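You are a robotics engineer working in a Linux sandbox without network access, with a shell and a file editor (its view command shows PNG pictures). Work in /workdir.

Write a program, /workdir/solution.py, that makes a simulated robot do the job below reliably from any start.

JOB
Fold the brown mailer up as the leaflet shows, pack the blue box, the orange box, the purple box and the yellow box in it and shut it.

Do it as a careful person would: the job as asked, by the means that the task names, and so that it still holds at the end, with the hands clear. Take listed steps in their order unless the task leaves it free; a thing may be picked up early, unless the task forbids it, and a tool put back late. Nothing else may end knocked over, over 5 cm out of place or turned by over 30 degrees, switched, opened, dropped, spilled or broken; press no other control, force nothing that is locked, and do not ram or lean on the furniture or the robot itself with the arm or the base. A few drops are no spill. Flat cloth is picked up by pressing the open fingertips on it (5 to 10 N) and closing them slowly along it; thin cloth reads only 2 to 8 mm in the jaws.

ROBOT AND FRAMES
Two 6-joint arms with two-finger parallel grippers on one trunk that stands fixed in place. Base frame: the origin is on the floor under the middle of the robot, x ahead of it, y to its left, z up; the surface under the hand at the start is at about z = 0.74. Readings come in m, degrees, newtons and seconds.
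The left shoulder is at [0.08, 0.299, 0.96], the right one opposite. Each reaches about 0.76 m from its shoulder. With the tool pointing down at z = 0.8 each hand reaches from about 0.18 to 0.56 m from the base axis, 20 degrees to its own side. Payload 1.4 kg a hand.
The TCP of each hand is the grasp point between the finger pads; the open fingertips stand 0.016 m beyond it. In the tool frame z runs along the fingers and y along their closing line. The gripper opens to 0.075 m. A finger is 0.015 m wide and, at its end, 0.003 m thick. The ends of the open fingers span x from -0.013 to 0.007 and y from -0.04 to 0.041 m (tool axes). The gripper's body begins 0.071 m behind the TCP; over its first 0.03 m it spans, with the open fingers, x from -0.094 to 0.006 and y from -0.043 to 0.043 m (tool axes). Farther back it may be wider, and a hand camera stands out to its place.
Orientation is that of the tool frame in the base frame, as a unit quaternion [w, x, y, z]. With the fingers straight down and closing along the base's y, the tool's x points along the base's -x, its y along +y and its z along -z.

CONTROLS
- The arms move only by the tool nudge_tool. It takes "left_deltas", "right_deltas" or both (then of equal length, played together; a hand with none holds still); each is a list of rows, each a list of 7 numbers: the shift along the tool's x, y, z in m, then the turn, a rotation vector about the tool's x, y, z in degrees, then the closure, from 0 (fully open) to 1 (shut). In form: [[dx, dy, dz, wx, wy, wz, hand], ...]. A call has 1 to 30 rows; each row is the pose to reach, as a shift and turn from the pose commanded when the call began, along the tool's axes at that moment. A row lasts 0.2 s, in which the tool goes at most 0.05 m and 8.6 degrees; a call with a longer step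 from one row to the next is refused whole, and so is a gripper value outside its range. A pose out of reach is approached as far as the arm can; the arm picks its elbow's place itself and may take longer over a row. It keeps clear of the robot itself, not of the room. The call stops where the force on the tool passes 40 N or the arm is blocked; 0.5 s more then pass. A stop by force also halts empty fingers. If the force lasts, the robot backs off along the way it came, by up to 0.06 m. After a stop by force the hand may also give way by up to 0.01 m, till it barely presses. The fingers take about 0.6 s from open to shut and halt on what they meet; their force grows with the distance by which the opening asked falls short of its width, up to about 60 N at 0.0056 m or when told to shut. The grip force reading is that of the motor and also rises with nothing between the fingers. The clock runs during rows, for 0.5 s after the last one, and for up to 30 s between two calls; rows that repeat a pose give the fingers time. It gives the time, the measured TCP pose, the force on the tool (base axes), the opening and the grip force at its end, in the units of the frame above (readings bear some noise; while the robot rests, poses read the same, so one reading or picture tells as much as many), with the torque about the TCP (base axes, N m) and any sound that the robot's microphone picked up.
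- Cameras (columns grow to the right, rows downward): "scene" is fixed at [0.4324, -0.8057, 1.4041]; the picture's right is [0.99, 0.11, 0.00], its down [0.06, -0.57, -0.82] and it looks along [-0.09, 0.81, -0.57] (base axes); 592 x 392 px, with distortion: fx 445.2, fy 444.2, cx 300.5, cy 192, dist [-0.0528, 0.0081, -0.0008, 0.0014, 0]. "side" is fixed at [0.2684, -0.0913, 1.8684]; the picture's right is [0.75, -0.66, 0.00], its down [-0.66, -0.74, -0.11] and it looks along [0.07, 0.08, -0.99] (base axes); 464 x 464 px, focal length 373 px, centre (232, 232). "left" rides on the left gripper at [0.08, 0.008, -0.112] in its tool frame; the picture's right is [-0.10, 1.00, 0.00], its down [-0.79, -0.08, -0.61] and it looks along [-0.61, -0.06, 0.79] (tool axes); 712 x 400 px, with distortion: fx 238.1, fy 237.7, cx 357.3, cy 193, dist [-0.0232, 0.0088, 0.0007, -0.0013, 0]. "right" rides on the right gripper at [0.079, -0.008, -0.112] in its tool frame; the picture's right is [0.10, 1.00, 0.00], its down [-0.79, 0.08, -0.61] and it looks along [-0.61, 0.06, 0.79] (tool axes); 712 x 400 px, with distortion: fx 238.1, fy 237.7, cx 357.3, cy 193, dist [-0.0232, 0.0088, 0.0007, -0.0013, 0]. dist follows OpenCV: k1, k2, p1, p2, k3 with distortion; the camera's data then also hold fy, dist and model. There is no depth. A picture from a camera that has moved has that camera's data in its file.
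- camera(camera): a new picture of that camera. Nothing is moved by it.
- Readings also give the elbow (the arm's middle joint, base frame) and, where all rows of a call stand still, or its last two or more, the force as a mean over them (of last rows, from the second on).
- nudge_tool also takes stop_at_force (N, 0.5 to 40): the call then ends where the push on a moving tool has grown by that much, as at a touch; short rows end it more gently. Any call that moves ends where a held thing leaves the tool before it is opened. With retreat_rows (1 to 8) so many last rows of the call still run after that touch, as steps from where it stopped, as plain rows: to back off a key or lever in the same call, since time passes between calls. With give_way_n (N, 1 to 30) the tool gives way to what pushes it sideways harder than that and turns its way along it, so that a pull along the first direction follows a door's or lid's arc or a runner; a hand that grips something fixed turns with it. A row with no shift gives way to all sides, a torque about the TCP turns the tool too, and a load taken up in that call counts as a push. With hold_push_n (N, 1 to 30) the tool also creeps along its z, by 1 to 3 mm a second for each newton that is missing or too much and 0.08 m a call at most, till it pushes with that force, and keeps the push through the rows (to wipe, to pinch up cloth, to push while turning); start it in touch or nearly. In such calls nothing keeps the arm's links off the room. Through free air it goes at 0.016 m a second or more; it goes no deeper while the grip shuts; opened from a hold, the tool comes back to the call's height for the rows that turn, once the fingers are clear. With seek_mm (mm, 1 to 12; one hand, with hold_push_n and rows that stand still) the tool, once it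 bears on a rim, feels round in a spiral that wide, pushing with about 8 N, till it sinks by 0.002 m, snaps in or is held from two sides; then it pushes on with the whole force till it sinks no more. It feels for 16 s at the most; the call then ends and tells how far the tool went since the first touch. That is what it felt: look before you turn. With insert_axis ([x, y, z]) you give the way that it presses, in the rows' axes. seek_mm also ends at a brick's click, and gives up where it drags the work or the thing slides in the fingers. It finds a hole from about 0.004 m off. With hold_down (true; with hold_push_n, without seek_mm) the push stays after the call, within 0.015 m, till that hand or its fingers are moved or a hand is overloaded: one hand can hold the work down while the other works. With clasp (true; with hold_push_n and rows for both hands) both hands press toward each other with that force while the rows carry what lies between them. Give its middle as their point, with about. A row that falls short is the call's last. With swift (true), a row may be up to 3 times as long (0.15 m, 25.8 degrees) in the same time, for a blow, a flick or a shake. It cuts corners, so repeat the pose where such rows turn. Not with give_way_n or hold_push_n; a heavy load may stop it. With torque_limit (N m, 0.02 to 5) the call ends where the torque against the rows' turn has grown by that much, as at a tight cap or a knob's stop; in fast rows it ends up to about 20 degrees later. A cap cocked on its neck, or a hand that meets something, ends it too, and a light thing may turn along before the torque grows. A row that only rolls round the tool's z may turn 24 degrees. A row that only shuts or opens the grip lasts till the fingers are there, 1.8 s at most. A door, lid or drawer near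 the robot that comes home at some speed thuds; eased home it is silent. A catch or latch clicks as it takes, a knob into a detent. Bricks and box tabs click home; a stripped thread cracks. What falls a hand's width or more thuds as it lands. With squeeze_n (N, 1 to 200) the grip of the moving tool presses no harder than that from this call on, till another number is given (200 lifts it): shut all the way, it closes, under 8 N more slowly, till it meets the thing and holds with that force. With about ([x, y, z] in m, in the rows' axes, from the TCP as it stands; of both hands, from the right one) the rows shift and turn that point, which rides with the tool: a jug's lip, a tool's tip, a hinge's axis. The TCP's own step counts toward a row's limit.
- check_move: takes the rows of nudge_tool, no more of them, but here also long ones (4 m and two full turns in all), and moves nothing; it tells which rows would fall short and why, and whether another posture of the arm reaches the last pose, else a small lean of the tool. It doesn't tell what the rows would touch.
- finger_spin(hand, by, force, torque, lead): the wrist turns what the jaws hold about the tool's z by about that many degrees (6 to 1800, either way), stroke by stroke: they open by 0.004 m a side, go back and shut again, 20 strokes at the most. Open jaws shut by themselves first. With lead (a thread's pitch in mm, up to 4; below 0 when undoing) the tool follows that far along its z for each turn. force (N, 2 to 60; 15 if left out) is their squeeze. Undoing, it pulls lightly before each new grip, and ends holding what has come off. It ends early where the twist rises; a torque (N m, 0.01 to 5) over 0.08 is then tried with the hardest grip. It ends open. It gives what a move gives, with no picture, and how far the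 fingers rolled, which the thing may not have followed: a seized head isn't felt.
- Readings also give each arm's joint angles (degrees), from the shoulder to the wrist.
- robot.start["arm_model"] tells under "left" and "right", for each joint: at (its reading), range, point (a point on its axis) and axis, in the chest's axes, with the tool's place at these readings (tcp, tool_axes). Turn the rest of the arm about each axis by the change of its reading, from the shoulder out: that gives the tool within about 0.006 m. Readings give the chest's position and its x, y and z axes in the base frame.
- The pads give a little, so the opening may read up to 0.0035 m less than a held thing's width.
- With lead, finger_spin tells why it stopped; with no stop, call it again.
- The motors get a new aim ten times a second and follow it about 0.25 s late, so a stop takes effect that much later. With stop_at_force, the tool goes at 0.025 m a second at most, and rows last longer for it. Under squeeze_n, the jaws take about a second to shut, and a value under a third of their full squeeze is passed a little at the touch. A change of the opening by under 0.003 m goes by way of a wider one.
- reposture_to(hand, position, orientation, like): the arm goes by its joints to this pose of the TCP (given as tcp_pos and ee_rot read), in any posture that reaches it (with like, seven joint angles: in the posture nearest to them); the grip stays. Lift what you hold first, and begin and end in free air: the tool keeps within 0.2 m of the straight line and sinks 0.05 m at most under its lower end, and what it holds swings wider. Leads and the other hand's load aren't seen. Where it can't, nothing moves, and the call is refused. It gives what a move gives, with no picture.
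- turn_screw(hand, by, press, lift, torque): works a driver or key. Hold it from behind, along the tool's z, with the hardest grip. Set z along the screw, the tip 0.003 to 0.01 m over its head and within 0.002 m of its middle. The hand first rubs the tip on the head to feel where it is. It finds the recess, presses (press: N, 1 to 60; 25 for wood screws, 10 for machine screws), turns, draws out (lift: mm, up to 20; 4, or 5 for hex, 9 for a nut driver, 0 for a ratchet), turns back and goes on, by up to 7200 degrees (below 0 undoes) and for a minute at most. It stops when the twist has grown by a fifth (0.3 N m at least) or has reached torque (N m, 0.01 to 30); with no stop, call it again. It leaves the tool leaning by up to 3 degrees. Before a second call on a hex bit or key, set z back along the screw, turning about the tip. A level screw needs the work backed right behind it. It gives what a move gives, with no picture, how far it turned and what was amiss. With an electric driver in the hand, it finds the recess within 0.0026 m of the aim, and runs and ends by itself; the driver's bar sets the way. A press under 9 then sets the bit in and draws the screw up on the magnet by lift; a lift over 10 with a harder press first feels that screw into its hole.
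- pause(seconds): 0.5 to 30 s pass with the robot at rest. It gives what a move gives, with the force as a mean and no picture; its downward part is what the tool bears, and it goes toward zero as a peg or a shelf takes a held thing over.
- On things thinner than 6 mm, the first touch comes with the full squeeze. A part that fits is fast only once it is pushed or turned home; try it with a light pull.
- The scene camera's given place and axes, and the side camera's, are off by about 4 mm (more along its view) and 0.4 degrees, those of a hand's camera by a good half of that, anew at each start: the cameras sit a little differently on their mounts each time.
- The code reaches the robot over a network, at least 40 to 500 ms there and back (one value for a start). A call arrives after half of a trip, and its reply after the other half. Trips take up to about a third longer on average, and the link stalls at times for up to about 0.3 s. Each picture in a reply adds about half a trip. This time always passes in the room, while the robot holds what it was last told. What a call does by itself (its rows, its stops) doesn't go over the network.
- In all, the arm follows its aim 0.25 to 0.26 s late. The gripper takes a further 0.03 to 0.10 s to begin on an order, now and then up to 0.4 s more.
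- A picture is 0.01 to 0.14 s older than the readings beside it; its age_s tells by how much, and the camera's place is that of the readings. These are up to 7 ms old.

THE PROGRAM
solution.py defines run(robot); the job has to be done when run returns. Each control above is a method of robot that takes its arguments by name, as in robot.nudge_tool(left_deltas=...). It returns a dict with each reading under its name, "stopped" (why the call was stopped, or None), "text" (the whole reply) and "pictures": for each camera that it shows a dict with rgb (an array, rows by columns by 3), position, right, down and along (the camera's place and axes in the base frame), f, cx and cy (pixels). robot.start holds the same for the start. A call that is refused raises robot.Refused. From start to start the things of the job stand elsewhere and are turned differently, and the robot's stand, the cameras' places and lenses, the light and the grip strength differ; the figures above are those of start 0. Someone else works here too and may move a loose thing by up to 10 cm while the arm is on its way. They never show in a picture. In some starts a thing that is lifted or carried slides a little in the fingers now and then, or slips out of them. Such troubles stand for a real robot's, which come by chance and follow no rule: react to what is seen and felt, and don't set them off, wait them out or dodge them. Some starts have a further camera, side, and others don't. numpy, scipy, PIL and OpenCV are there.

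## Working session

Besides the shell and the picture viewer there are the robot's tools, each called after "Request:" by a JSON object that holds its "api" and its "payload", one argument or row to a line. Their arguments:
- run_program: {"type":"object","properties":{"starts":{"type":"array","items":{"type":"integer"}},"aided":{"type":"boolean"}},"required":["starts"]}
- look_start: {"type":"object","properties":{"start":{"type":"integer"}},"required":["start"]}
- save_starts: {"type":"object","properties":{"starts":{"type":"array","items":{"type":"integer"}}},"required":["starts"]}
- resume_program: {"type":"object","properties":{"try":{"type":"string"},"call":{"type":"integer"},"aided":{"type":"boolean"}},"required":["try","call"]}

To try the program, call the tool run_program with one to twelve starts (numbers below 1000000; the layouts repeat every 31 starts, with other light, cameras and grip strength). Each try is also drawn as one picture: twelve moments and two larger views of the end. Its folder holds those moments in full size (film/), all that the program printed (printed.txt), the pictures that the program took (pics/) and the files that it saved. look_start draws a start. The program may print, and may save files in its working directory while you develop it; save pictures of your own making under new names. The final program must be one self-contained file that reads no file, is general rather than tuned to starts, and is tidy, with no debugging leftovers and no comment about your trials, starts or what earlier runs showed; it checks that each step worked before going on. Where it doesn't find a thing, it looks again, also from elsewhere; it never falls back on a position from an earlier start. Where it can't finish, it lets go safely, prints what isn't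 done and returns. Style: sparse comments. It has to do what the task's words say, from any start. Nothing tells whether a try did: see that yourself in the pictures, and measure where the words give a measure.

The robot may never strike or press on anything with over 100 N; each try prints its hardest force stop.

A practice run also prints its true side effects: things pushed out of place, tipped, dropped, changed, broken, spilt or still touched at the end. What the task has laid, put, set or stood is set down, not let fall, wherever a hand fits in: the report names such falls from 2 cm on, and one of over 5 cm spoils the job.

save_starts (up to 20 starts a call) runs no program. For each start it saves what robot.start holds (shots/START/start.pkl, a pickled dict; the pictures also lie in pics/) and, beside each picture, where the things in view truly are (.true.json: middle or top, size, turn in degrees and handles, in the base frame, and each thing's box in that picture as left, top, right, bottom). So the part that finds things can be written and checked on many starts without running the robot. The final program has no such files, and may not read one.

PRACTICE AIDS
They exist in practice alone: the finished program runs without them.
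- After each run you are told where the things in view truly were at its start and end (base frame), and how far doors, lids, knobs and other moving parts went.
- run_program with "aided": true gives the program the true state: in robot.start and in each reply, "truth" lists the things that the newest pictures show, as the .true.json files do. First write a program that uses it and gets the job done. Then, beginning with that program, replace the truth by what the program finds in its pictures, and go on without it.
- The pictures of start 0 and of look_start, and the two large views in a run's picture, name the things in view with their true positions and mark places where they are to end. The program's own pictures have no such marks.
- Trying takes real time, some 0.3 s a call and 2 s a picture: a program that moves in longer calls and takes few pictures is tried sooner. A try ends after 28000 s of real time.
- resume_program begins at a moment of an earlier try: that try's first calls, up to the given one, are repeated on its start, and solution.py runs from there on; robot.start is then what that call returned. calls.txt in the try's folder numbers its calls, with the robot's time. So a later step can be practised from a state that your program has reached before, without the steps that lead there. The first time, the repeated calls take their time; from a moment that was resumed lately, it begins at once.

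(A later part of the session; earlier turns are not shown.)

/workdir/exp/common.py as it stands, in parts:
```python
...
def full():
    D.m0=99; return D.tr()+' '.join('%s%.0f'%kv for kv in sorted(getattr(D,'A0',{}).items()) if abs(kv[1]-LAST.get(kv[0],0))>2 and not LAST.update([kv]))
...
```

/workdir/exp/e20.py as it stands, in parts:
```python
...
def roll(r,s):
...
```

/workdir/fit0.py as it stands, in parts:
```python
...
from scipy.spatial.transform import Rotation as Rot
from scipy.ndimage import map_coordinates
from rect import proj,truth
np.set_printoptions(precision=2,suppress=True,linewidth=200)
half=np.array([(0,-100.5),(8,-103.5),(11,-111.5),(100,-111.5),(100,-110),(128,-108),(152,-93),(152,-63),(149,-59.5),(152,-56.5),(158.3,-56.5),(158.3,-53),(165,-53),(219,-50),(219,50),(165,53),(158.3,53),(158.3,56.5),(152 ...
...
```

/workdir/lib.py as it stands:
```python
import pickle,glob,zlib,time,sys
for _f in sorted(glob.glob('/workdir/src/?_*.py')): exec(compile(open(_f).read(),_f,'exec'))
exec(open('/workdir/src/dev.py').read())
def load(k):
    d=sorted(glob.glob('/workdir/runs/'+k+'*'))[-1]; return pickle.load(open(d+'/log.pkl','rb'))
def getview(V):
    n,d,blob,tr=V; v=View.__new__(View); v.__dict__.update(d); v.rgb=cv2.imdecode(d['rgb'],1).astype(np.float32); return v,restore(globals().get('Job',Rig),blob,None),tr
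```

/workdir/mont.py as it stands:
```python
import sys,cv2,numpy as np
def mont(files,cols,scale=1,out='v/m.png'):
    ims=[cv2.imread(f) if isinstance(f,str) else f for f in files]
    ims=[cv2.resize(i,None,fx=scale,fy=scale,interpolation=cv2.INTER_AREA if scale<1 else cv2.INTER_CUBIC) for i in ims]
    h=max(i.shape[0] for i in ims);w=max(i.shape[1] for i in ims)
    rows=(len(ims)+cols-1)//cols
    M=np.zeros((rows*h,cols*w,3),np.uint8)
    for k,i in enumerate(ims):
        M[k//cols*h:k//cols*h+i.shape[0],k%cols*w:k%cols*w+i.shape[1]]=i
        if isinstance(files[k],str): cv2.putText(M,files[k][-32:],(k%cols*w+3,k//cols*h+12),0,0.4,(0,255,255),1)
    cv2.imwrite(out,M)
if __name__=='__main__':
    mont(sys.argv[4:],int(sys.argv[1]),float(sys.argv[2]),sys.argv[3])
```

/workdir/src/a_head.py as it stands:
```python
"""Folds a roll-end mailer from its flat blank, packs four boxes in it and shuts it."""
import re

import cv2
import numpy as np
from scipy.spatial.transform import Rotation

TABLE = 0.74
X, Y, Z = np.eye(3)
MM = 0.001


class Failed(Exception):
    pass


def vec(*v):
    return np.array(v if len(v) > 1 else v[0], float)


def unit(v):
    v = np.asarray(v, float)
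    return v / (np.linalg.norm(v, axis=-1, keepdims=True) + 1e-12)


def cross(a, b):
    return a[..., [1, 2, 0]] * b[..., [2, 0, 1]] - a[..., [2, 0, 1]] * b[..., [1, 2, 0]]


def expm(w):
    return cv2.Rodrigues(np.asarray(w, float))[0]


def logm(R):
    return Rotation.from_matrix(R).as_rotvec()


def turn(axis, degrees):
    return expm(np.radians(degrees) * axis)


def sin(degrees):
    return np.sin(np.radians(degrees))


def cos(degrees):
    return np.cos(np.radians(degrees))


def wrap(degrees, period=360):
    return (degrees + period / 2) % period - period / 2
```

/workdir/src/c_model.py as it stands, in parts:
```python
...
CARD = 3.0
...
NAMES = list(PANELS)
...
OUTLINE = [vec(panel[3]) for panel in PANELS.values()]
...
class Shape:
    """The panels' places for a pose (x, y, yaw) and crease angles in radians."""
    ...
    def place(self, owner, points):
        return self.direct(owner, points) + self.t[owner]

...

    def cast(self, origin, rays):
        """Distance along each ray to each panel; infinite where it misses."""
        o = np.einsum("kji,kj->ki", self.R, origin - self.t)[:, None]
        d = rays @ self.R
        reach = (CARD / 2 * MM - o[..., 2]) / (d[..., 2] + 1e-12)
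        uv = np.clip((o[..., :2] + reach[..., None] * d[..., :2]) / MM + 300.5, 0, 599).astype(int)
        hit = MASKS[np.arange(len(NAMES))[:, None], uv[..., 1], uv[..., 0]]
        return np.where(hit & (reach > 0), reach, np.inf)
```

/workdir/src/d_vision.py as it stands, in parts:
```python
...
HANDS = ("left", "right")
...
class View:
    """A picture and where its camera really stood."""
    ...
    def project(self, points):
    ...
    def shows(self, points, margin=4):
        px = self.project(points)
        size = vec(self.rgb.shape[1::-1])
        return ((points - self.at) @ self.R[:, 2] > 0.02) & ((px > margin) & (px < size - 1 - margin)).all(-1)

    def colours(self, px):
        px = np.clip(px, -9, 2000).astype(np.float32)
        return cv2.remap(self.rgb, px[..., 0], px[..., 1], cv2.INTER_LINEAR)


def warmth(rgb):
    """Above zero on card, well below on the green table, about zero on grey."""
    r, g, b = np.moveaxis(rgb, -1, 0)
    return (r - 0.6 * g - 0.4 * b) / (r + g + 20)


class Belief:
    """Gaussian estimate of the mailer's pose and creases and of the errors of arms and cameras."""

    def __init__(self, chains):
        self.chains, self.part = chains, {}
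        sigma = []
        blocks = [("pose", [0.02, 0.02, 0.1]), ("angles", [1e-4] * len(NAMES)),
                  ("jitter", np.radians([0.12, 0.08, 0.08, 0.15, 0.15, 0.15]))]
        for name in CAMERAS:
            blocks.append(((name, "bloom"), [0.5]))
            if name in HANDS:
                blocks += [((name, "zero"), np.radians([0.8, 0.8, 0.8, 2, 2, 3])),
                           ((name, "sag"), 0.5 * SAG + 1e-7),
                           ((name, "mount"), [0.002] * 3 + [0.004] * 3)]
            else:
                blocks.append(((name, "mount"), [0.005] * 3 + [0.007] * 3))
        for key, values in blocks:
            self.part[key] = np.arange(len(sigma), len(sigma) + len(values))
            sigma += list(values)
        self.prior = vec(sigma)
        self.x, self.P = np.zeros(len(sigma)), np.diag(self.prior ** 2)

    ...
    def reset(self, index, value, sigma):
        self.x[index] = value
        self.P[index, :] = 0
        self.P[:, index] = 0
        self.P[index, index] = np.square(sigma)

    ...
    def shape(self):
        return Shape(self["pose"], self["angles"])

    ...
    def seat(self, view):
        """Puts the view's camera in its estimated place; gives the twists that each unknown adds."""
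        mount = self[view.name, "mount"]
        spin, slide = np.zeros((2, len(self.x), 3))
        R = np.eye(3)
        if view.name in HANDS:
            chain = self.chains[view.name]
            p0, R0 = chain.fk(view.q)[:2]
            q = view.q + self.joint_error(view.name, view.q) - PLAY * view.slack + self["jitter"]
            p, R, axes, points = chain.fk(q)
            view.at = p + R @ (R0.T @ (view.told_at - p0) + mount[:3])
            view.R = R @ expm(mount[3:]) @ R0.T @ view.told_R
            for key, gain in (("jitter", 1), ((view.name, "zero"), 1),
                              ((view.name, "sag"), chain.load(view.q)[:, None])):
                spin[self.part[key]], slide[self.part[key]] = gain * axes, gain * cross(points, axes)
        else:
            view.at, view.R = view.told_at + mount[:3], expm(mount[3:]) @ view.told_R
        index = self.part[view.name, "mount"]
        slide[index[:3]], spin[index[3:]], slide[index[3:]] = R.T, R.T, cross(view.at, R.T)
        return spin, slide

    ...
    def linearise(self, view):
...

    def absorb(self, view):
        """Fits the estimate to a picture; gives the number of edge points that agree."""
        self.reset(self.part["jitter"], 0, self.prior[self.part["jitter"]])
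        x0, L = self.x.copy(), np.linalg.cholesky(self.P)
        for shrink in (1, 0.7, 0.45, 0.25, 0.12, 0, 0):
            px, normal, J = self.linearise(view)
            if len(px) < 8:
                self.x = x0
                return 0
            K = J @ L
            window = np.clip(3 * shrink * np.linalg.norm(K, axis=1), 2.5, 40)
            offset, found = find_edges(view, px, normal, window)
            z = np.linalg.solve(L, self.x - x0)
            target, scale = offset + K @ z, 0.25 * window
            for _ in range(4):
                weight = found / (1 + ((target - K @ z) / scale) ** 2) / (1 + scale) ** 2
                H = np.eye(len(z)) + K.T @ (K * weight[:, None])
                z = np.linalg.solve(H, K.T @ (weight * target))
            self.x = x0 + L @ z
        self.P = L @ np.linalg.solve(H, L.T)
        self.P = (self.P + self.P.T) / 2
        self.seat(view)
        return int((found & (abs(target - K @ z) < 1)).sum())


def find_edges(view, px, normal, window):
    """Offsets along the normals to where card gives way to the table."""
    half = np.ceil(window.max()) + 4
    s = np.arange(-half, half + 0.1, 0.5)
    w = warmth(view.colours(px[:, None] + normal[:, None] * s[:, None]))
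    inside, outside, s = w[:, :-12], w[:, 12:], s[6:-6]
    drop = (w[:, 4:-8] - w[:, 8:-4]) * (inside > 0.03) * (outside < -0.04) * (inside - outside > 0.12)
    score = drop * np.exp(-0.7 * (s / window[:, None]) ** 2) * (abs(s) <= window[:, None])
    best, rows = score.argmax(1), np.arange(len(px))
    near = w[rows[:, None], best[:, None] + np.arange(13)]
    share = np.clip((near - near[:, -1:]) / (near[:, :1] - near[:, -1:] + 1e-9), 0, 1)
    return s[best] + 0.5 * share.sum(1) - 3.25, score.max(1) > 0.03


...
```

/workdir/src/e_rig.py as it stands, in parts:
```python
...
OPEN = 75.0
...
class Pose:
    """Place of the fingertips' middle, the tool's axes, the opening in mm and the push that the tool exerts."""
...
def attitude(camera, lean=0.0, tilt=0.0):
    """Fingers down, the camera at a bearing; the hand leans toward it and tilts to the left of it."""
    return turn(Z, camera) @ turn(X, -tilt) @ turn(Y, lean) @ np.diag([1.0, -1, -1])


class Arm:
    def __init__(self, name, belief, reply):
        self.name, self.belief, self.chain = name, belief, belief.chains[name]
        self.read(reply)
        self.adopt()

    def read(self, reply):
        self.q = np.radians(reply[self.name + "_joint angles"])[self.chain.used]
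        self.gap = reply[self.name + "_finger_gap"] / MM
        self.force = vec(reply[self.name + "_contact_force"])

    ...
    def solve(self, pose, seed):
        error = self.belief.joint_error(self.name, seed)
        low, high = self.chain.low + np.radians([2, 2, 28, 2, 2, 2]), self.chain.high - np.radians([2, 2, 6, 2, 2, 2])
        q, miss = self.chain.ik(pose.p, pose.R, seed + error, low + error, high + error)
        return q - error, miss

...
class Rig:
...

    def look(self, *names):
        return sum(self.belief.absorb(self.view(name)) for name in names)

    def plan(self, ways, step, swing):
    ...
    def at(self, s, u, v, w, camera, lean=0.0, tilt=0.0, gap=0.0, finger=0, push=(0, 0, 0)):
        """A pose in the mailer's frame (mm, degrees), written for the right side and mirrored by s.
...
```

View /workdir/v/a.png

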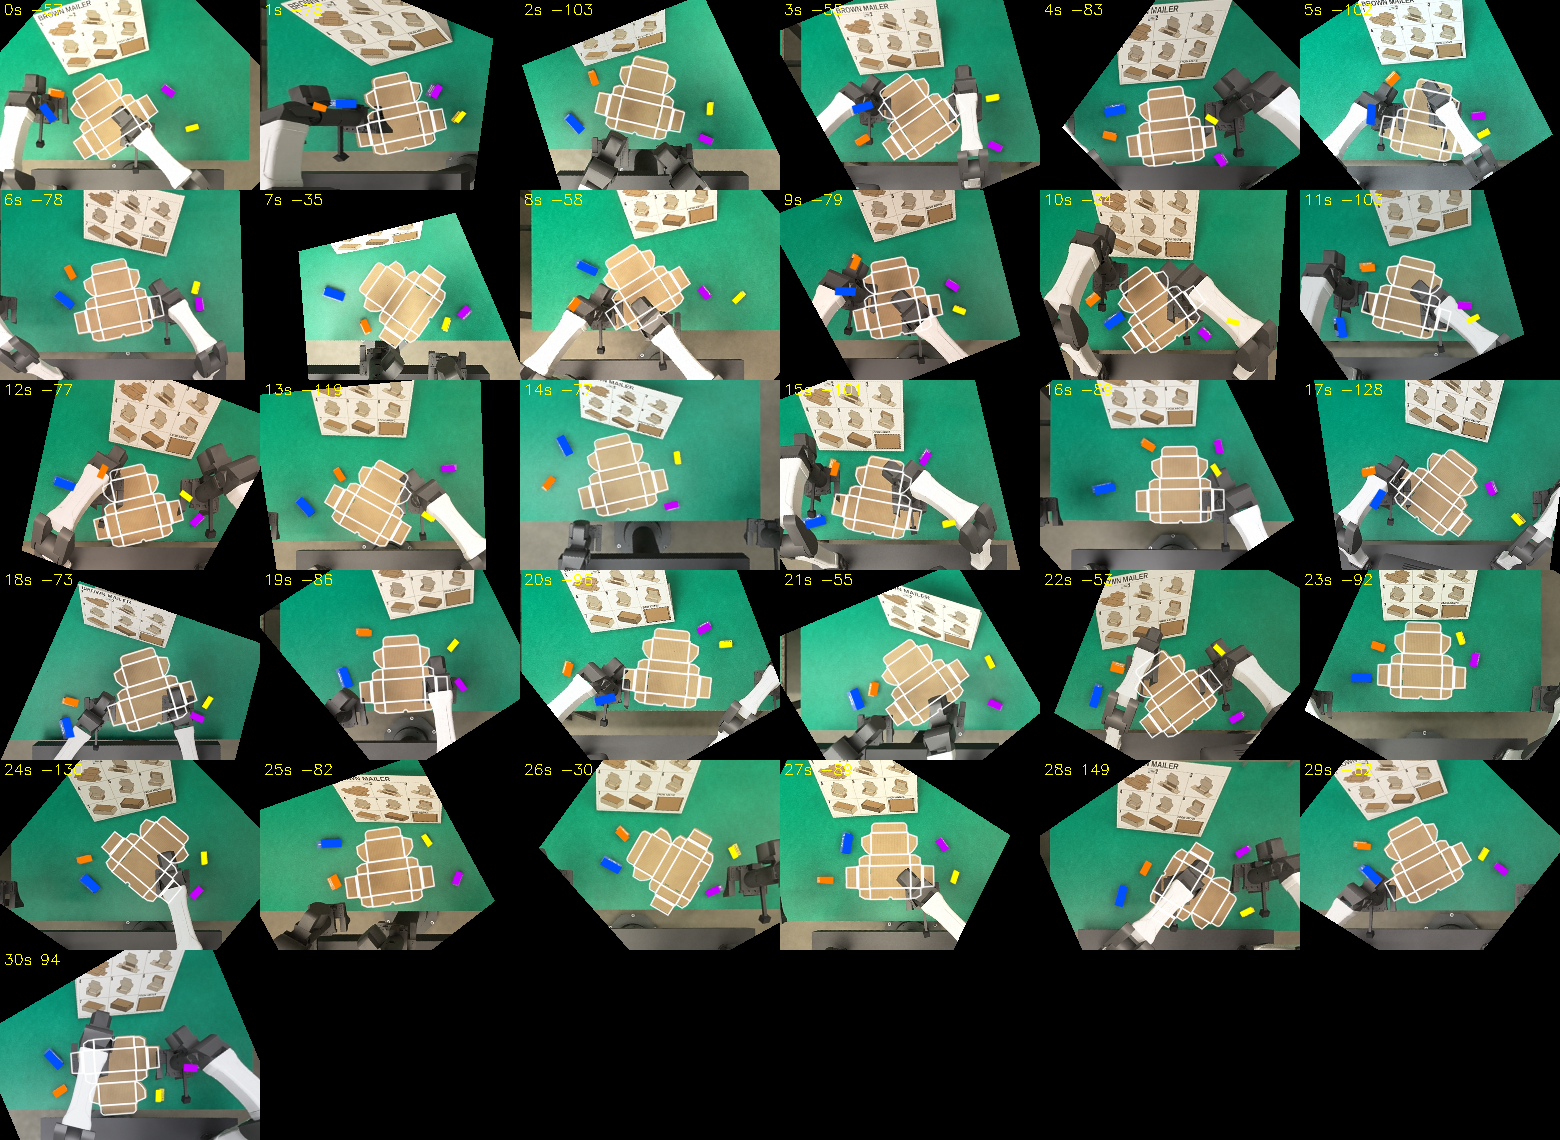

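```bash
cd /workdir && ls runs | head -20 | tr '\n' ' '; for k in 011 012 013; do echo "--- $k"; sed -n '/^def body/,/^def run/p' runs/${k}*/solution.py | cut -c1-200 | head -24; cut -c1-170 runs/${k}*/dev.txt | grep -v pic# | sed -n '8,24p'; done 2>&1 | head -120
```

```text
003_start0 004_start1 004_start16 004_start25 005_start25 006_start16 007_start16 008_start16 009_start16 010_start16 011_start16 012_start16 013_start16 014_start16 015_start16 016_start16 017_start16 018_start16 019_start16 020_start16 --- 011
def body(r):
    f=lambda u,w,t=0,g=0: r.at(-1,u,0,w,-90,t,0,g)
    def mv(p,**k):
        if not r.move({-1:p},**k): raise Failed
    mv([f(200,45,30),f(200,75,10),f(170,75,5,40)],step=15)
    mv([f(168,30,5,40)],step=15); mv([f(168,30,5,0)],wait=3)
    g=lambda o,a,gap=0: f(103+55*cos(o)+7*cos((a+o)/2-40)+29*cos(a),1.5+55*sin(o)+7*sin((a+o)/2-40)+29*sin(a),90-a,gap)
    for o,a in ((20,80),(40,70),(55,55),(70,45),(85,35),(95,25)): mv([g(o,a)],step=8)
    r.view(1)
    mv([g(70,45),g(40,60),g(30,70)],step=8); mv([g(30,70,60)],wait=3); mv([f(150,130,10,60)],wait=10)
    r.view(-1)

def run(robot):
88 254s L(-146 1 76.4)e(-7.6 0.9 1.1)F(-3 -1 3)g2.2 M[-6 -1  1] y0 li-36 lo74 lt-2
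89 256s L(-136 1 74.5)e(-4.9 1.1 3.5)F(-1 -3 4)g2.2 M[-6  0  1] y0 li-58 lo87 lt-3
91 259s L(-167 1 61.6)e(0.6 1.1 4.2)F(-1 -3 2)g1.9 M[-6  0  1] y0 li33 lo34 lt2
92 261s L(-167 1 60.1)e(0.5 0.7 2.6)F(-0 0 1)g60.2 M[-6  0  1] y0 li8 lo34 lt1 left_mean force: [-0.62, 0.52, 0.57] right_mean force: [-3.18, -2.05, 12.54]
93 264s L(-150 -1 126.0)e(-0.4 -1.5 -4.0)F(-1 1 -1)g60.2 M[-6  0  1] y0 li8 lo39 lt1 left_mean force: [-0.2, 0.53, -1.55] right_mean force: [-2.95, -2.02, 12.48]
== mark end 94 real 34
--- 012
def body(r):
    calib(r); B=r.belief
    mv(-1,r.at(-1,230,0,110,-45,10))
    h=lambda w: r.at(1,20,20,w,0,15,0,75)
    mv(1,h(40),h(8)); mv(1,h(-6),step=5)
    B.x[:3]=(.36,0,-np.pi/2)
    mv(1,h(-6),step=8); mv(1,h(40),step=10)
    B.loosen(10,4); r.look('scene',1,-1); D.say(B['pose']*1000); D.mark('placed')
    h=lambda w: r.at(1,40,0,w,0,35,0,75)
    mv(1,h(30),h(8)); mv(1,h(-25),step=6)
    f=lambda u,a,dw=0: r.at(-1,u,56.5+176*cos(a),1.5+176*sin(a)+dw,-90,15,40,75,1)
    mv(-1,r.at(-1,160,150,70,-90,15,40,75,1),f(100,0,25)); r.look(-1)
    mv(-1,f(100,0,-5),step=5); mv(-1,f(84,0,-3),step=3); mv(-1,f(76,0,-2),step=3); r.view(-1)
    for a in (3,6,10,15,20,30,45,60,75,90): mv(-1,f(76,a),step=8)
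    r.view(-1); r.view('scene'); D.mark('up')
    for k in range(2): r.robot.pause(seconds=10); D.say(D.tr())
    mv(-1,f(76,75),f(76,60),f(76,50),f(110,50),step=8,wait=5)

def run(robot):
185 181
13 22s L(-131 20 59.8)e(-0.6 -0.3 -0.2)F(2 4 -1)g0.0 R(130 18 58.8)e(-0.2 -1.8 -1.2)F(0 3 -0)g0.0 M[-3 -3  1] y0.3 
194 192
[array([-0.1, -0.4,  0.8, -1.7, -0.7,  2.3]), array([-2.1,  0.2,  0.3, -0.2, -2.5,  0.9])] [array([-2. , -1.1, -2.2,  0.5,  0.2,  0.2]), array([-0.5,  0.7, -0.7,  0.9, -0
== mark calib 15 real 35
16 24s L(-233 -1 107.0)e(-3.5 -1.1 -3.0)F(-0 -3 -1)g0.0 M[-3 -3  1] y0.4 
17 27s R(20 20 10.6)e(0.1 0.2 2.6)F(1 -0 2)g74.8 M[-3 -3  1] y0.4 
18 28s R(20 19 1.5)e(-0.5 -1.2 7.5)F(1 -0 5)g74.8 M[-3 -3  1] y0.4 
19 31s R(42 41 4.6)e(22.3 21.2 10.6)F(3 5 2)g74.8 M[45 38  1] y1.0 
20 33s R(24 20 36.1)e(3.6 -0.2 -3.9)F(2 -1 -1)g74.8 M[45 37  2] y1.0 
[  340.7    15.7 -1619. ]
== mark placed 23 real 49
24 36s R(39 -0 8.2)e(-1.5 -0.2 0.2)F(-0 -1 2)g74.8 M[58 59  2] y3.8 
25 38s R(39 -0 4.2)e(-0.6 -0.5 29.2)F(10 -8 26)g74.0 M[58 59  1] y3.8 
26 42s L(-72 231 52.3)e(-0.6 -1.4 1.7)F(-1 -10 -0)g75.1 M[58 59  1] y3.8 
28 44s L(-71 232 24.2)e(0.1 -0.4 3.6)F(-2 -4 3)g74.8 M[57 59  1] y3.7 
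29 46s L(-59 235 24.9)e(-4.1 2.6 2.3)F(-1 -1 1)g75.1 M[57 60  1] y3.7 
--- 013
def body(r):
    B=r.belief
    for a in r.arm.values(): a.goal.push=np.zeros(6)
    mv(-1,r.at(-1,230,0,110,-45,10))
    h=lambda w,d=0,F=(0,0,0): r.at(1,20-d,20-d,w,0,15,0,75,push=F)
    mv(1,h(40),h(8)); mv(1,h(3,0,(0,0,-15)),step=5)
    for d in (0,10,20,30,40,50): mv(1,h(3,d,(-5,-5,-15)),step=5)
    p=r.arm[1].pose(); mv(1,p,p.shifted(.04*Z),step=10)
    t=D.T['brown mailer']; B.x[:3]=(t['centre'][0]+.003,t['centre'][1]-.003,np.radians(t['yaw']))
    B.loosen(5,2); r.look('scene',1,-1); D.say(B['pose']*1000); D.mark('placed')
    h=lambda w,N=0: r.at(1,40,0,w,0,35,0,75,push=(0,0,-N))
    mv(1,h(30),h(8)); mv(1,h(5,25),step=6)
    f=lambda u,a,dw=0,N=0,F=0: r.at(-1,u,56.5+176*cos(a),1.5+176*sin(a)+dw,-90,15,40,75,1,push=(-N,-F*sin(a),F*cos(a)))
    mv(-1,r.at(-1,160,150,70,-90,15,40,75,1),f(97,0,25)); r.look(-1)
    mv(-1,f(97,0,0,0,-2),step=5); mv(-1,f(86,0,0,3,-2),step=3); mv(-1,f(86,0,0,5,0),step=3); r.view(-1)
    for a in (3,6,10,15,20,30,45,60,75,90): mv(-1,f(86,a,0,5,1),step=8)
    r.view(-1); r.view('scene'); D.mark('up')
    for k in range(2): r.robot.pause(seconds=10); D.say(D.tr())
    mv(-1,f(86,75,0,5),f(86,60,0,5),f(86,50,0,5),f(110,50),step=8,wait=5)

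def run(robot):
23 36s R(-7 -19 1.2)e(12.9 0.8 -1.8)F(6 9 14)g74.2 M[-13 -15   1] y0.4 ro1
24 37s R(-15 -29 1.1)e(14.8 0.5 -1.9)F(4 8 20)g74.2 M[-16 -19   1] y0.4 F1 lo1
25 40s R(-14 -29 37.7)e(1.6 0.6 -3.4)F(-0 -1 -1)g74.8 M[-16 -20   2] y0.4 F1 lo1
[  387.    -38.9 -1561.3]
== mark placed 28 real 25
29 43s R(40 0 8.7)e(0.5 0.4 0.7)F(-0 0 2)g74.8 M[-3 -4  2] y0.5 F1 lo1
30 45s R(46 -10 -1.1)e(5.8 -10.2 -6.1)F(-0 -2 24)g74.8 M[-3 -4  1] y0.5 F1 lo1
31 49s L(-71 230 49.7)e(-2.5 -2.0 -0.9)F(-2 -2 2)g74.5 M[-3 -4  1] y0.5 F1
33 51s L(-70 233 25.3)e(-1.4 0.4 -0.3)F(1 6 2)g74.2 M[-3 -3  1] y0.3 F1
34 53s L(-57 234 26.7)e(-0.1 1.0 1.1)F(-3 2 3)g74.5 M[-3 -3  1] y0.3 F1
35 54s L(-27 221 33.0)e(30.5 -11.5 7.3)F(-2 -4 0)g74.5 M[-3 -3  1] y0.3 F1
37 56s L(-25 221 46.7)e(32.1 -11.5 11.9)F(-1 0 -1)g74.5 M[-3 -3  1] y0.3 F1
38 57s L(-23 222 69.8)e(34.7 -9.4 25.8)F(-0 -2 0)g74.5 M[-3 -3  1] y0.3 F1
39 58s L(-24 219 76.6)e(33.0 -11.2 20.4)F(1 4 -1)g74.5 M[-3 -3  1] y0.3 F1
40 59s L(-23 217 87.5)e(33.8 -9.7 16.3)F(2 3 -1)g74.5 M[-3 -3  1] y0.3 F1
41 60s L(-26 213 99.7)e(31.1 -8.5 13.9)F(1 5 -0)g74.5 M[-3 -3  1] y0.3 F1
42 62s L(-28 199 125.2)e(29.7 -10.2 11.6)F(-2 -5 -0)g74.5 M[-3 -2  1] y0.3 F1
```

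```bash
cd /workdir && python3 mont.py 3 0.8 v/a.png shots/{0,4,10,15,22,28}/pics/*scene.png
```

```text
(no output)
```

View /workdir/v/a.png

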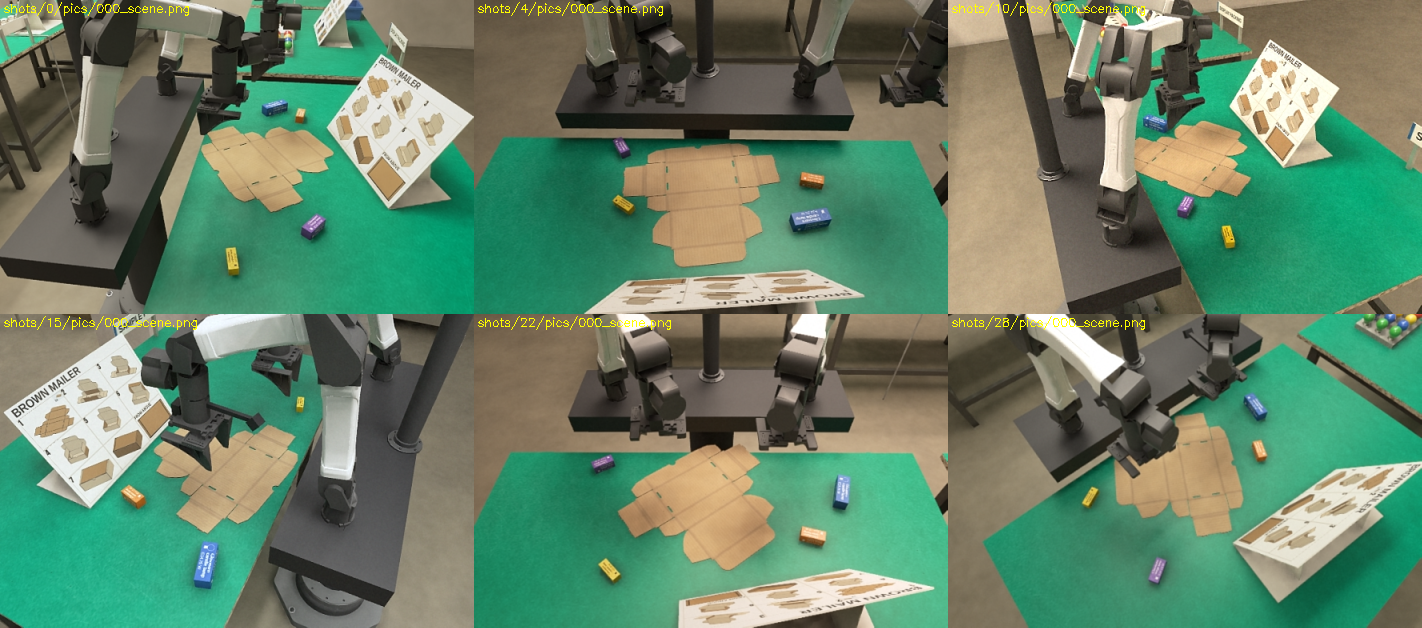

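```bash
cd /workdir && cat > t4.py <<'E'
from lib import *
import json,collections
st=collections.defaultdict(list); tiles=collections.defaultdict(list)
C=vec([(i,j,k) for i in(-1,1) for j in(-1,1) for k in(-1,1)])/2
for n in range(31):
    S=pickle.load(open(f'shots/{n}/start.pkl','rb')); T={}
    for f in glob.glob(f'shots/{n}/pics/*.true.json'):
        for t in json.load(open(f))['things']: T[t['name']]=t
    if n<40: print(n,[tuple(int(x*1000) for x in T[k]['size'][:2]) for k in('brown mailer','blue box','orange box','purple box','yellow box')]) if n%10==0 else 0
    for cam,p in S['pictures'].items():
        v=View(cam,p); hsv=cv2.cvtColor(v.rgb/255,cv2.COLOR_RGB2HSV)
        for k in('blue box','orange box','purple box','yellow box','brown mailer'):
            t=T[k]; P=C*t['size']*.7@turn(Z,t['yaw']).T+t['centre']
            if not v.shows(P).all(): continue
            m=np.zeros(v.rgb.shape[:2],np.uint8); cv2.fillConvexPoly(m,cv2.convexHull(v.project(P).round().astype(np.int32)),1)
            h=hsv[m>0]; h=h[(h[:,1]>.2)&(h[:,2]>.25)&((h[:,0]<80)|(h[:,0]>185))]
            if len(h)>.5*m.sum(): st[k].append(np.median(h,0))
            if cam in HANDS and k!='brown mailer':
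                c=v.project(vec(t['centre'])); tiles[k].append(cv2.getRectSubPix(v.rgb.astype(np.uint8),(110,110),tuple(map(float,c)))[...,::-1])
np.set_printoptions(precision=2)
for k,a in st.items(): print(k,len(a),*np.percentile(a,[0,5,50,95,100],axis=0).T)
from mont import mont
mont(sum([(t*12)[:12] for t in tiles.values()],[]),12,1,'v/a.png')
E
python3 t4.py; python3 - <<'E'
import pickle,numpy as np
for n in range(0,31):
    S=pickle.load(open(f'/workdir/shots/{n}/start.pkl','rb')); print(np.round(S['left_tcp_pos'],2),np.round(S['right_tcp_pos'],2),np.round(S['left_ee_rot'],1)[1:3],end=' | ' if n%2==0 else '\n')
E
```

```text
0 [(206, 113), (96, 35), (62, 28), (62, 28), (58, 22)]
10 [(206, 113), (96, 35), (62, 28), (62, 28), (58, 22)]
20 [(206, 113), (96, 35), (62, 28), (62, 28), (58, 22)]
30 [(206, 113), (96, 35), (62, 28), (62, 28), (58, 22)]
blue box 89 [204.21 206.18 215.82 220.95 222.71] [0.26 0.35 0.49 0.61 0.69] [0.34 0.45 0.71 0.89 0.96]
orange box 81 [25.42 28.14 31.75 38.24 44.18] [0.22 0.32 0.53 0.66 0.7 ] [0.28 0.38 0.87 0.98 1.  ]
purple box 79 [ 52.94 255.79 271.64 288.08 304.24] [0.25 0.25 0.31 0.38 0.41] [0.28 0.42 0.62 0.8  0.87]
yellow box 74 [36.92 46.47 50.33 55.58 60.  ] [0.47 0.5  0.63 0.78 0.87] [0.38 0.49 0.83 0.98 1.  ]
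brown mailer 120 [28.89 31.71 36.   41.1  57.19] [0.25 0.31 0.37 0.44 0.47] [0.6  0.7  0.81 0.96 1.  ]
[0.37 0.27 0.95] [ 0.27 -0.04  0.95] [0. 1.] | [0.31 0.12 0.99] [ 0.35 -0.17  0.95] [0. 1.]
[0.29 0.16 1.03] [ 0.26 -0.07  1.01] [0. 1.] | [0.32 0.09 0.95] [ 0.32 -0.27  1.  ] [0. 1.]
[0.26 0.47 1.  ] [ 0.26 -0.09  1.01] [-0.  1.] | [0.31 0.12 0.95] [ 0.32 -0.1   0.98] [0. 1.]
[0.32 0.54 0.95] [ 0.31 -0.12  0.95] [-0.  1.] | [0.27 0.06 0.95] [ 0.28 -0.18  1.  ] [0. 1.]
[0.31 0.12 0.95] [ 0.26 -0.09  1.02] [0. 1.] | [0.36 0.16 0.95] [ 0.27 -0.07  0.99] [0. 1.]
[0.38 0.21 0.95] [ 0.27 -0.06  0.99] [0. 1.] | [0.34 0.28 0.95] [ 0.27 -0.04  0.95] [0. 1.]
[0.31 0.12 0.95] [ 0.28 -0.19  1.02] [0. 1.] | [0.23 0.5  0.97] [ 0.32 -0.08  0.95] [-0.  1.]
[0.27 0.28 0.95] [ 0.3  -0.39  0.98] [0. 1.] | [0.33 0.32 0.95] [0.27 0.   0.95] [0. 1.]
[0.27 0.45 0.97] [ 0.28 -0.17  1.02] [-0.  1.] | [0.31 0.13 0.95] [ 0.25 -0.47  0.97] [0. 1.]
[0.32 0.09 0.95] [ 0.33 -0.22  0.98] [0. 1.] | [0.26 0.07 0.98] [ 0.34 -0.25  0.95] [0. 1.]
[0.26 0.07 1.  ] [ 0.31 -0.54  0.95] [0. 1.] | [0.27 0.04 0.95] [ 0.33 -0.22  0.95] [0. 1.]
[0.35 0.17 0.95] [ 0.31 -0.12  0.95] [0. 1.] | [0.25 0.48 0.99] [ 0.28 -0.44  0.95] [-0.  1.]
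[0.29 0.43 0.95] [ 0.33 -0.22  0.95] [-0.  1.] | [0.3  0.14 0.98] [ 0.25 -0.11  1.02] [0. 1.]
[0.3  0.41 0.95] [ 0.3  -0.26  1.  ] [-0.  1.] | [0.23 0.5  0.99] [ 0.27 -0.05  0.95] [-0.  1.]
[0.27 0.05 0.95] [ 0.32 -0.23  0.95] [0. 1.] | [0.25 0.11 1.02] [ 0.26 -0.46  1.  ] [0. 1.]
[0.32 0.23 1.02] [ 0.32 -0.08  0.95] [0. 1.] | 
```

View /workdir/v/a.png

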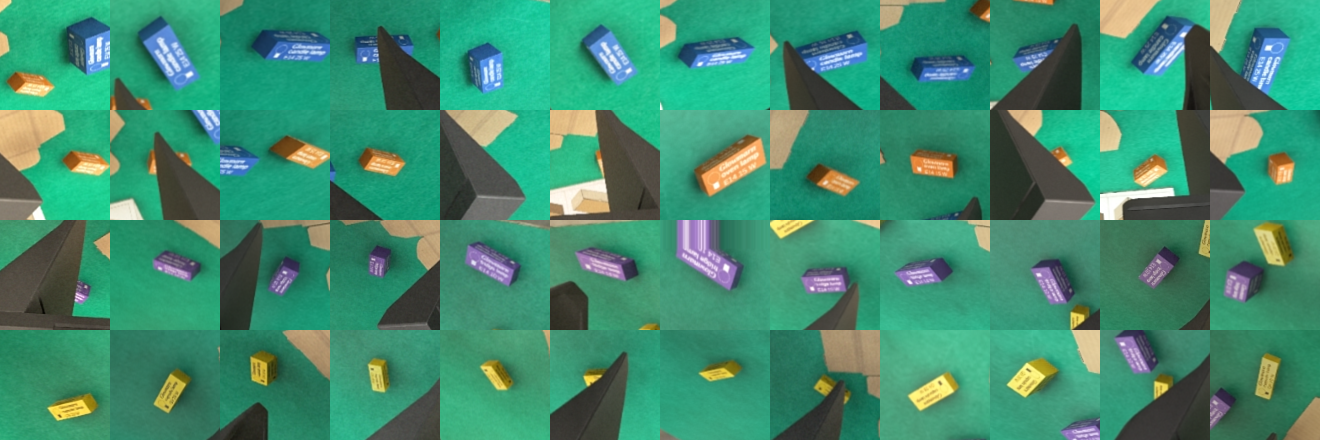

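```bash
cd /workdir && cat > t5.py <<'E'
from lib import *
import json
def truth(n):
    T={}
    for f in glob.glob(f'shots/{n}/pics/*.true.json'):
        for t in json.load(open(f))['things']: T[t['name']]=t
    return T
if __name__=='__main__':
  for n in range(31):
    S=pickle.load(open(f'shots/{n}/start.pkl','rb')); T=truth(n); v=View('side',S['pictures']['side']); o=[]
    for y in(.15,.08,0,-.08,-.15):
        x=np.arange(.55,.9,.002); c=v.colours(v.project(np.c_[x,0*x+y,0*x+TABLE][None]))[0]
        w=(c.min(1)>150)&((c.max(1)-c.min(1))/c.max(1)<.2); o.append(int(x[w.argmax()]*1000) if w.any() else 0)
    M=T['brown mailer']; print(n,int(M['centre'][0]*1000),int(M['yaw']),o,end=' | ' if n%3<2 else '\n')
E
python3 t5.py
```

```text
0 367 -57 [678, 698, 724, 750, 0] | 1 363 -78 [710, 678, 702, 726, 746] | 2 440 -103 [726, 746, 770, 0, 0]
3 370 -55 [640, 646, 654, 662, 668] | 4 295 -83 [588, 594, 600, 606, 612] | 5 328 -102 [688, 692, 700, 582, 712]
6 380 -78 [744, 728, 710, 692, 676] | 7 419 -35 [704, 716, 732, 748, 776] | 8 461 -58 [0, 760, 776, 794, 810]
9 389 -79 [750, 770, 794, 814, 834] | 10 355 -54 [666, 662, 658, 656, 0] | 11 394 -103 [736, 754, 774, 796, 814]
12 303 -77 [550, 692, 674, 656, 642] | 13 329 -119 [724, 720, 718, 732, 0] | 14 457 -77 [764, 680, 724, 746, 888]
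15 341 -101 [648, 648, 0, 636, 0] | 16 400 -89 [766, 768, 770, 770, 0] | 17 395 -128 [0, 782, 760, 742, 724]
18 335 -73 [710, 690, 664, 640, 620] | 19 404 -86 [0, 0, 758, 772, 786] | 20 435 -96 [708, 718, 730, 740, 0]
21 390 -55 [842, 720, 696, 672, 650] | 22 335 -53 [550, 570, 666, 706, 0] | 23 471 -92 [752, 754, 754, 756, 758]
24 465 -130 [702, 718, 738, 756, 774] | 25 392 -82 [694, 694, 692, 690, 688] | 26 441 -30 [748, 744, 742, 738, 736]
27 418 -89 [730, 734, 738, 0, 580] | 28 378 149 [652, 644, 636, 628, 620] | 29 444 -62 [756, 780, 808, 836, 0]
30 451 94 [704, 678, 684, 690, 698] | /workdir/t5.py:13: RuntimeWarning: invalid value encountered in divide
  w=(c.min(1)>150)&((c.max(1)-c.min(1))/c.max(1)<.2); o.append(int(x[w.argmax()]*1000) if w.any() else 0)
```

```bash
cd /workdir && cp -r src src_v1 && python3 - <<'E'
s=open('src/a_head.py').read()
s=s.replace("from scipy.spatial.transform","from scipy.ndimage import map_coordinates\nfrom scipy.optimize import minimize\nfrom scipy.spatial.transform")
open('src/a_head.py','w').write(s)

s=open('src/c_model.py').read()
s=s.replace('''    def cast(self''','''    def corners(self, i):
        return self.place(i, np.c_[OUTLINE[i], np.full(len(OUTLINE[i]), CARD / 2)] * MM)

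    def cast(self''')
open('src/c_model.py','w').write(s)

s=open('src/d_vision.py').read()
s=s.replace('''        return cv2.remap(self.rgb, px[..., 0], px[..., 1], cv2.INTER_LINEAR)
''','''        return cv2.remap(self.rgb, px[..., 0], px[..., 1], cv2.INTER_LINEAR)

    def at_height(self, px, z):
        flat = cv2.undistortPoints(((px - self.centre) / self.focal).reshape(1, 1, 2), np.eye(3), self.dist)
        ray = self.R @ np.r_[flat.ravel(), 1]
        return self.at + ray * (z - self.at[2]) / min(ray[2], -1e-3)

    def hsv(self):
        return np.moveaxis(cv2.cvtColor(cv2.GaussianBlur(self.rgb, (0, 0), 0.7) / 255, cv2.COLOR_RGB2HSV), -1, 0)

    def silhouette(self, shape, panels=range(len(NAMES))):
        mask = np.zeros(self.rgb.shape[:2], np.uint8)
        for i in panels:
            cv2.fillPoly(mask, [np.round(self.project(shape.corners(i))).astype(np.int32)], 1)
        return mask
''')
s=s.replace('''("angles", [1e-4] * len(NAMES)),
                  ("jitter", np.radians([0.12, 0.08, 0.08, 0.15, 0.15, 0.15]))]''','''("angles", [1e-4] * len(NAMES))]''')
s=s.replace('''                           ((name, "sag"),''','''                           ((name, "jitter"), np.radians([0.12, 0.08, 0.08, 0.15, 0.15, 0.15])),
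                           ((name, "sag"),''')
s=s.replace('self["jitter"]\n','self[view.name, "jitter"]\n').replace('(("jitter", 1),','(((view.name, "jitter"), 1),')
a=s.index("    def absorb"); b=s.index("def find_edges")
s=s[:a]+'''    def measure(self, view, root, shrink):
        px, normal, J = self.linearise(view)
        K = J @ root
        window = np.clip(3 * shrink * np.linalg.norm(K, axis=1), 2.5, 40)
        return (K, window, *find_edges(view, px, normal, window)) if len(px) else None

    def absorb(self, views):
        """Fits the estimate to pictures of one moment; gives the share of the visible outline that agrees."""
        for hand in HANDS:
            self.reset(self.part[hand, "jitter"], 0, self.prior[self.part[hand, "jitter"]])
        x0, root = self.x.copy(), np.linalg.cholesky(self.P)
        z = np.zeros(len(x0))
        for shrink in (1, 0.7, 0.45, 0.25, 0.12, 0.05, 0, 0):
            parts = [part for part in (self.measure(view, root, shrink) for view in views) if part]
            if not parts:
                self.x = x0
                return 0
            K, window, offset, found, visible = map(np.concatenate, zip(*parts))
            target, scale = offset + K @ z, 0.25 * window
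            for _ in range(4):
                weight = found / (1 + ((target - K @ z) / scale) ** 2) / (1 + scale) ** 2
                H = np.eye(len(z)) + K.T @ (K * weight[:, None])
                z = np.linalg.solve(H, K.T @ (weight * target))
            self.x = x0 + root @ z
        self.P = root @ np.linalg.solve(H, root.T)
        self.P = (self.P + self.P.T) / 2
        for view in views:
            self.seat(view)
        return (found & visible & (abs(target - K @ z) < 1.2)).sum() / (visible.sum() + 20)


'''+s[b:]
s=s.replace('''    return s[best] + 0.5 * share.sum(1) - 3.25, score.max(1) > 0.03''','''    visible = (abs(inside[:, len(s) // 2]) > 0.04) & (abs(outside[:, len(s) // 2]) > 0.04)
    return s[best] + 0.5 * share.sum(1) - 3.25, score.max(1) > 0.03, visible''')
s+='''def find_leaflet(views):
    """Points on the table that the white leaflet hides from the robot."""
    x, y = np.meshgrid(np.arange(0.52, 0.85, 0.004), np.arange(-0.4, 0.4, 0.004))
    ground = np.stack([x, y, np.full_like(x, TABLE)], -1)
    votes = np.zeros(x.shape)
    for view in views:
        rgb = view.colours(view.project(ground))
        dim, bright = rgb.min(-1), rgb.max(-1)
        votes += view.shows(ground) * (1.0 * (dim > np.maximum(0.8 * bright, 125)) - (dim < 0.75 * bright - 5))
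    return ground[cv2.morphologyEx(np.uint8(votes > 1), cv2.MORPH_OPEN, np.ones((3, 3))) > 0]


# name: size in mm, range of hue, least saturation
BOXES = {"orange": ((62, 28, 28), (10, 41), 0.5), "purple": ((62, 28, 28), (245, 325), 0.17),
         "blue": ((96, 35, 35), (197, 240), 0.33), "yellow": ((58, 22, 22), (43, 68), 0.45)}
CUBE = vec([(i, j, k) for i in (-1, 1) for j in (-1, 1) for k in (-1, 1)]) / 2


class Paint:
    """Where a picture shows one box's colour and where it shows the table."""

    def __init__(self, view, name, ignored=None):
        size, (low, high), least = BOXES[name]
        hue, saturation, value = view.hsv()
        self.view, self.corners = view, CUBE * size * MM
        self.mask = (low < hue) & (hue < high) & (saturation > least) & (saturation * value > 0.09)
        if ignored is not None:
            self.mask &= cv2.dilate(view.silhouette(ignored), np.ones((5, 5))) == 0
        table = (110 < hue) & (hue < 186) & (saturation > 0.2)
        self.sums = [np.pad(np.cumsum(mask, 1), ((1, 1), (1, 0))).astype(float) for mask in (self.mask, table)]

    def areas(self, centre, R, margin=0.0):
        """Pixels of colour, of table and of anything inside the outline of a box that lies so."""
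        corners = (self.corners + margin * np.sign(self.corners)) @ R.T + centre
        hull = cv2.convexHull(self.view.project(corners).astype(np.float32))[:, 0]
        sides = np.roll(hull, -1, 0) - hull
        px = hull[:, None] + sides[:, None] * np.arange(0.025, 1, 0.05)[:, None]
        counts = [map_coordinates(sums, [px[..., 1] + 1, px[..., 0] + 0.5], order=1, mode="nearest").mean(1)
                  @ sides[:, 1] for sums in self.sums]
        return vec(*counts, cv2.contourArea(hull))

    def blobs(self, z):
        _, _, stats, middles = cv2.connectedComponentsWithStats(
            cv2.morphologyEx(np.uint8(self.mask), cv2.MORPH_CLOSE, np.ones((5, 5))))
        return [self.view.at_height(middle, z) for middle, area in zip(middles[1:], stats[1:, 4]) if area > 25]


def fit_box(paints, lie, starts, steps):
    """The parameters of lie(), which gives a centre and axes, that cover most colour and least table."""
    def loss(x):
        return sum(paint.areas(*lie(x)) @ (-1, 1, 0.1) for paint in paints)
    start = min(starts, key=loss)
    return minimize(loss, start, method="Nelder-Mead",
                    options=dict(initial_simplex=np.r_[[start], start + np.diag(steps)], maxfev=140)).x


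def find_box(name, views, mailer):
    """A box's x, y and yaw on the table, or None."""
    paints = [Paint(view, name, mailer if name in ("orange", "yellow") else None) for view in views]
    z = TABLE + BOXES[name][0][2] / 2 * MM

    def lie(x):
        return vec(x[0], x[1], z), turn(Z, x[2])

    def merit(x):
        merits = []
        for paint in paints:
            if paint.view.shows(lie(x)[0]):
                inner, outer = paint.areas(*lie(x)), paint.areas(*lie(x), 0.008)
                merits.append((inner[0] - inner[1]) / inner[2] * min(1, 2 * (outer - inner)[1] / (outer - inner)[2]))
        return sum(merits)

    spots = [vec(p[0], p[1], 0) for paint in paints for p in paint.blobs(z) if 0.1 < p[0] < 0.85 and abs(p[1]) < 0.7]
    fits = [fit_box(paints, lie, [spot + yaw * Z for yaw in range(0, 180, 20)], (0.008, 0.008, 15))
            for spot in sorted(spots, key=merit)[-3:]]
    best = max(fits, key=merit, default=None)
    return best if fits and merit(best) > 0.3 else None


'''
open('src/d_vision.py','w').write(s)

s=open('src/e_rig.py').read()
s=s.replace('''    def look(self, *names):
        return sum(self.belief.absorb(self.view(name)) for name in names)
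''','''    def views(self, *names):
        views = [self.view(name) for name in names]
        for view in views:
            self.belief.seat(view)
        return views

    def look(self, *names):
        return self.belief.absorb(self.views(*names))
''')
s=s.replace('''class Arm:''','''def above(s, x, y, height, camera=-90.0, lean=0.0, tilt=0.0, gap=OPEN):
    """A pose over the table, written for the right side and mirrored by s; y counts outward."""
    return Pose(vec(x, -s * y, TABLE + height), attitude(s * (camera - 90), lean, s * tilt), gap)


class Arm:''')
open('src/e_rig.py','w').write(s)
E
cat > t6.py <<'E'
from t5 import *
E=[];t0=time.time()
for n in range(31):
    S=pickle.load(open(f'shots/{n}/start.pkl','rb')); T=truth(n); V=[View(k,p) for k,p in S['pictures'].items() if k in('scene','side')]
    M=T['brown mailer']; sh=Shape((*M['centre'][:2],np.radians(M['yaw'])),np.zeros(20))
    for k in BOXES:
        x=find_box(k,V,sh); t=T[k+' box']
        if x is None: print(n,k,'none'); continue
        e=np.r_[(x[:2]-t['centre'][:2])*1000,wrap(x[2]-t['yaw'],180)]; E.append(e)
        if abs(e).max()>20: print(n,k,e)
print(np.median(np.abs(E),0),time.time()-t0)
E
python3 t6.py
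```

```text
0 orange none
0 blue [-1.6 21.1  7.2]
2 orange none
5 blue none
9 orange [ 5.3 -8.8 28.4]
12 orange none
14 orange none
18 orange none
22 orange none
27 orange none
30 orange none
[2.  3.5 0.9] 10.728747606277466
```

```bash
cd /workdir && python3 - <<'E'
s=open('src/d_vision.py').read()
s=s.replace("(10, 41), 0.5)","(10, 43), 0.33)")
s=s.replace('''                inner, outer = paint.areas(*lie(x)), paint.areas(*lie(x), 0.008)
                merits.append((inner[0] - inner[1]) / inner[2] * min(1, 2 * (outer - inner)[1] / (outer - inner)[2]))''','''                inner = paint.areas(*lie(x))
                ring = paint.areas(*lie(x), 0.012) - inner
                inner, ring = inner / inner[2], ring / ring[2]
                merits.append((inner[0] - inner[1] - 2 * ring[0]) * min(1, 1.6 * ring[1]))''')
s=s.replace('''    fits = [fit_box(paints, lie, [spot + yaw * Z for yaw in range(0, 180, 20)], (0.008, 0.008, 15))
            for spot in sorted(spots, key=merit)[-3:]]''','''    starts = [max((spot + yaw * Z for yaw in range(0, 180, 30)), key=merit) for spot in spots]
    fits = [fit_box(paints, lie, start, (0.008, 0.008, 15)) for start in sorted(starts, key=merit)[-4:]]''')
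s=s.replace("lie, starts, steps","lie, start, steps").replace("    start = min(starts, key=loss)\n","")
open('src/d_vision.py','w').write(s)
E
python3 t6.py
```

```text
0 blue [-1.6 21.1  7.2]
2 blue none
5 blue none
9 orange [ 5.3 -8.7 28.5]
14 orange none
18 orange none
[2.  3.4 1. ] 15.239848613739014
```

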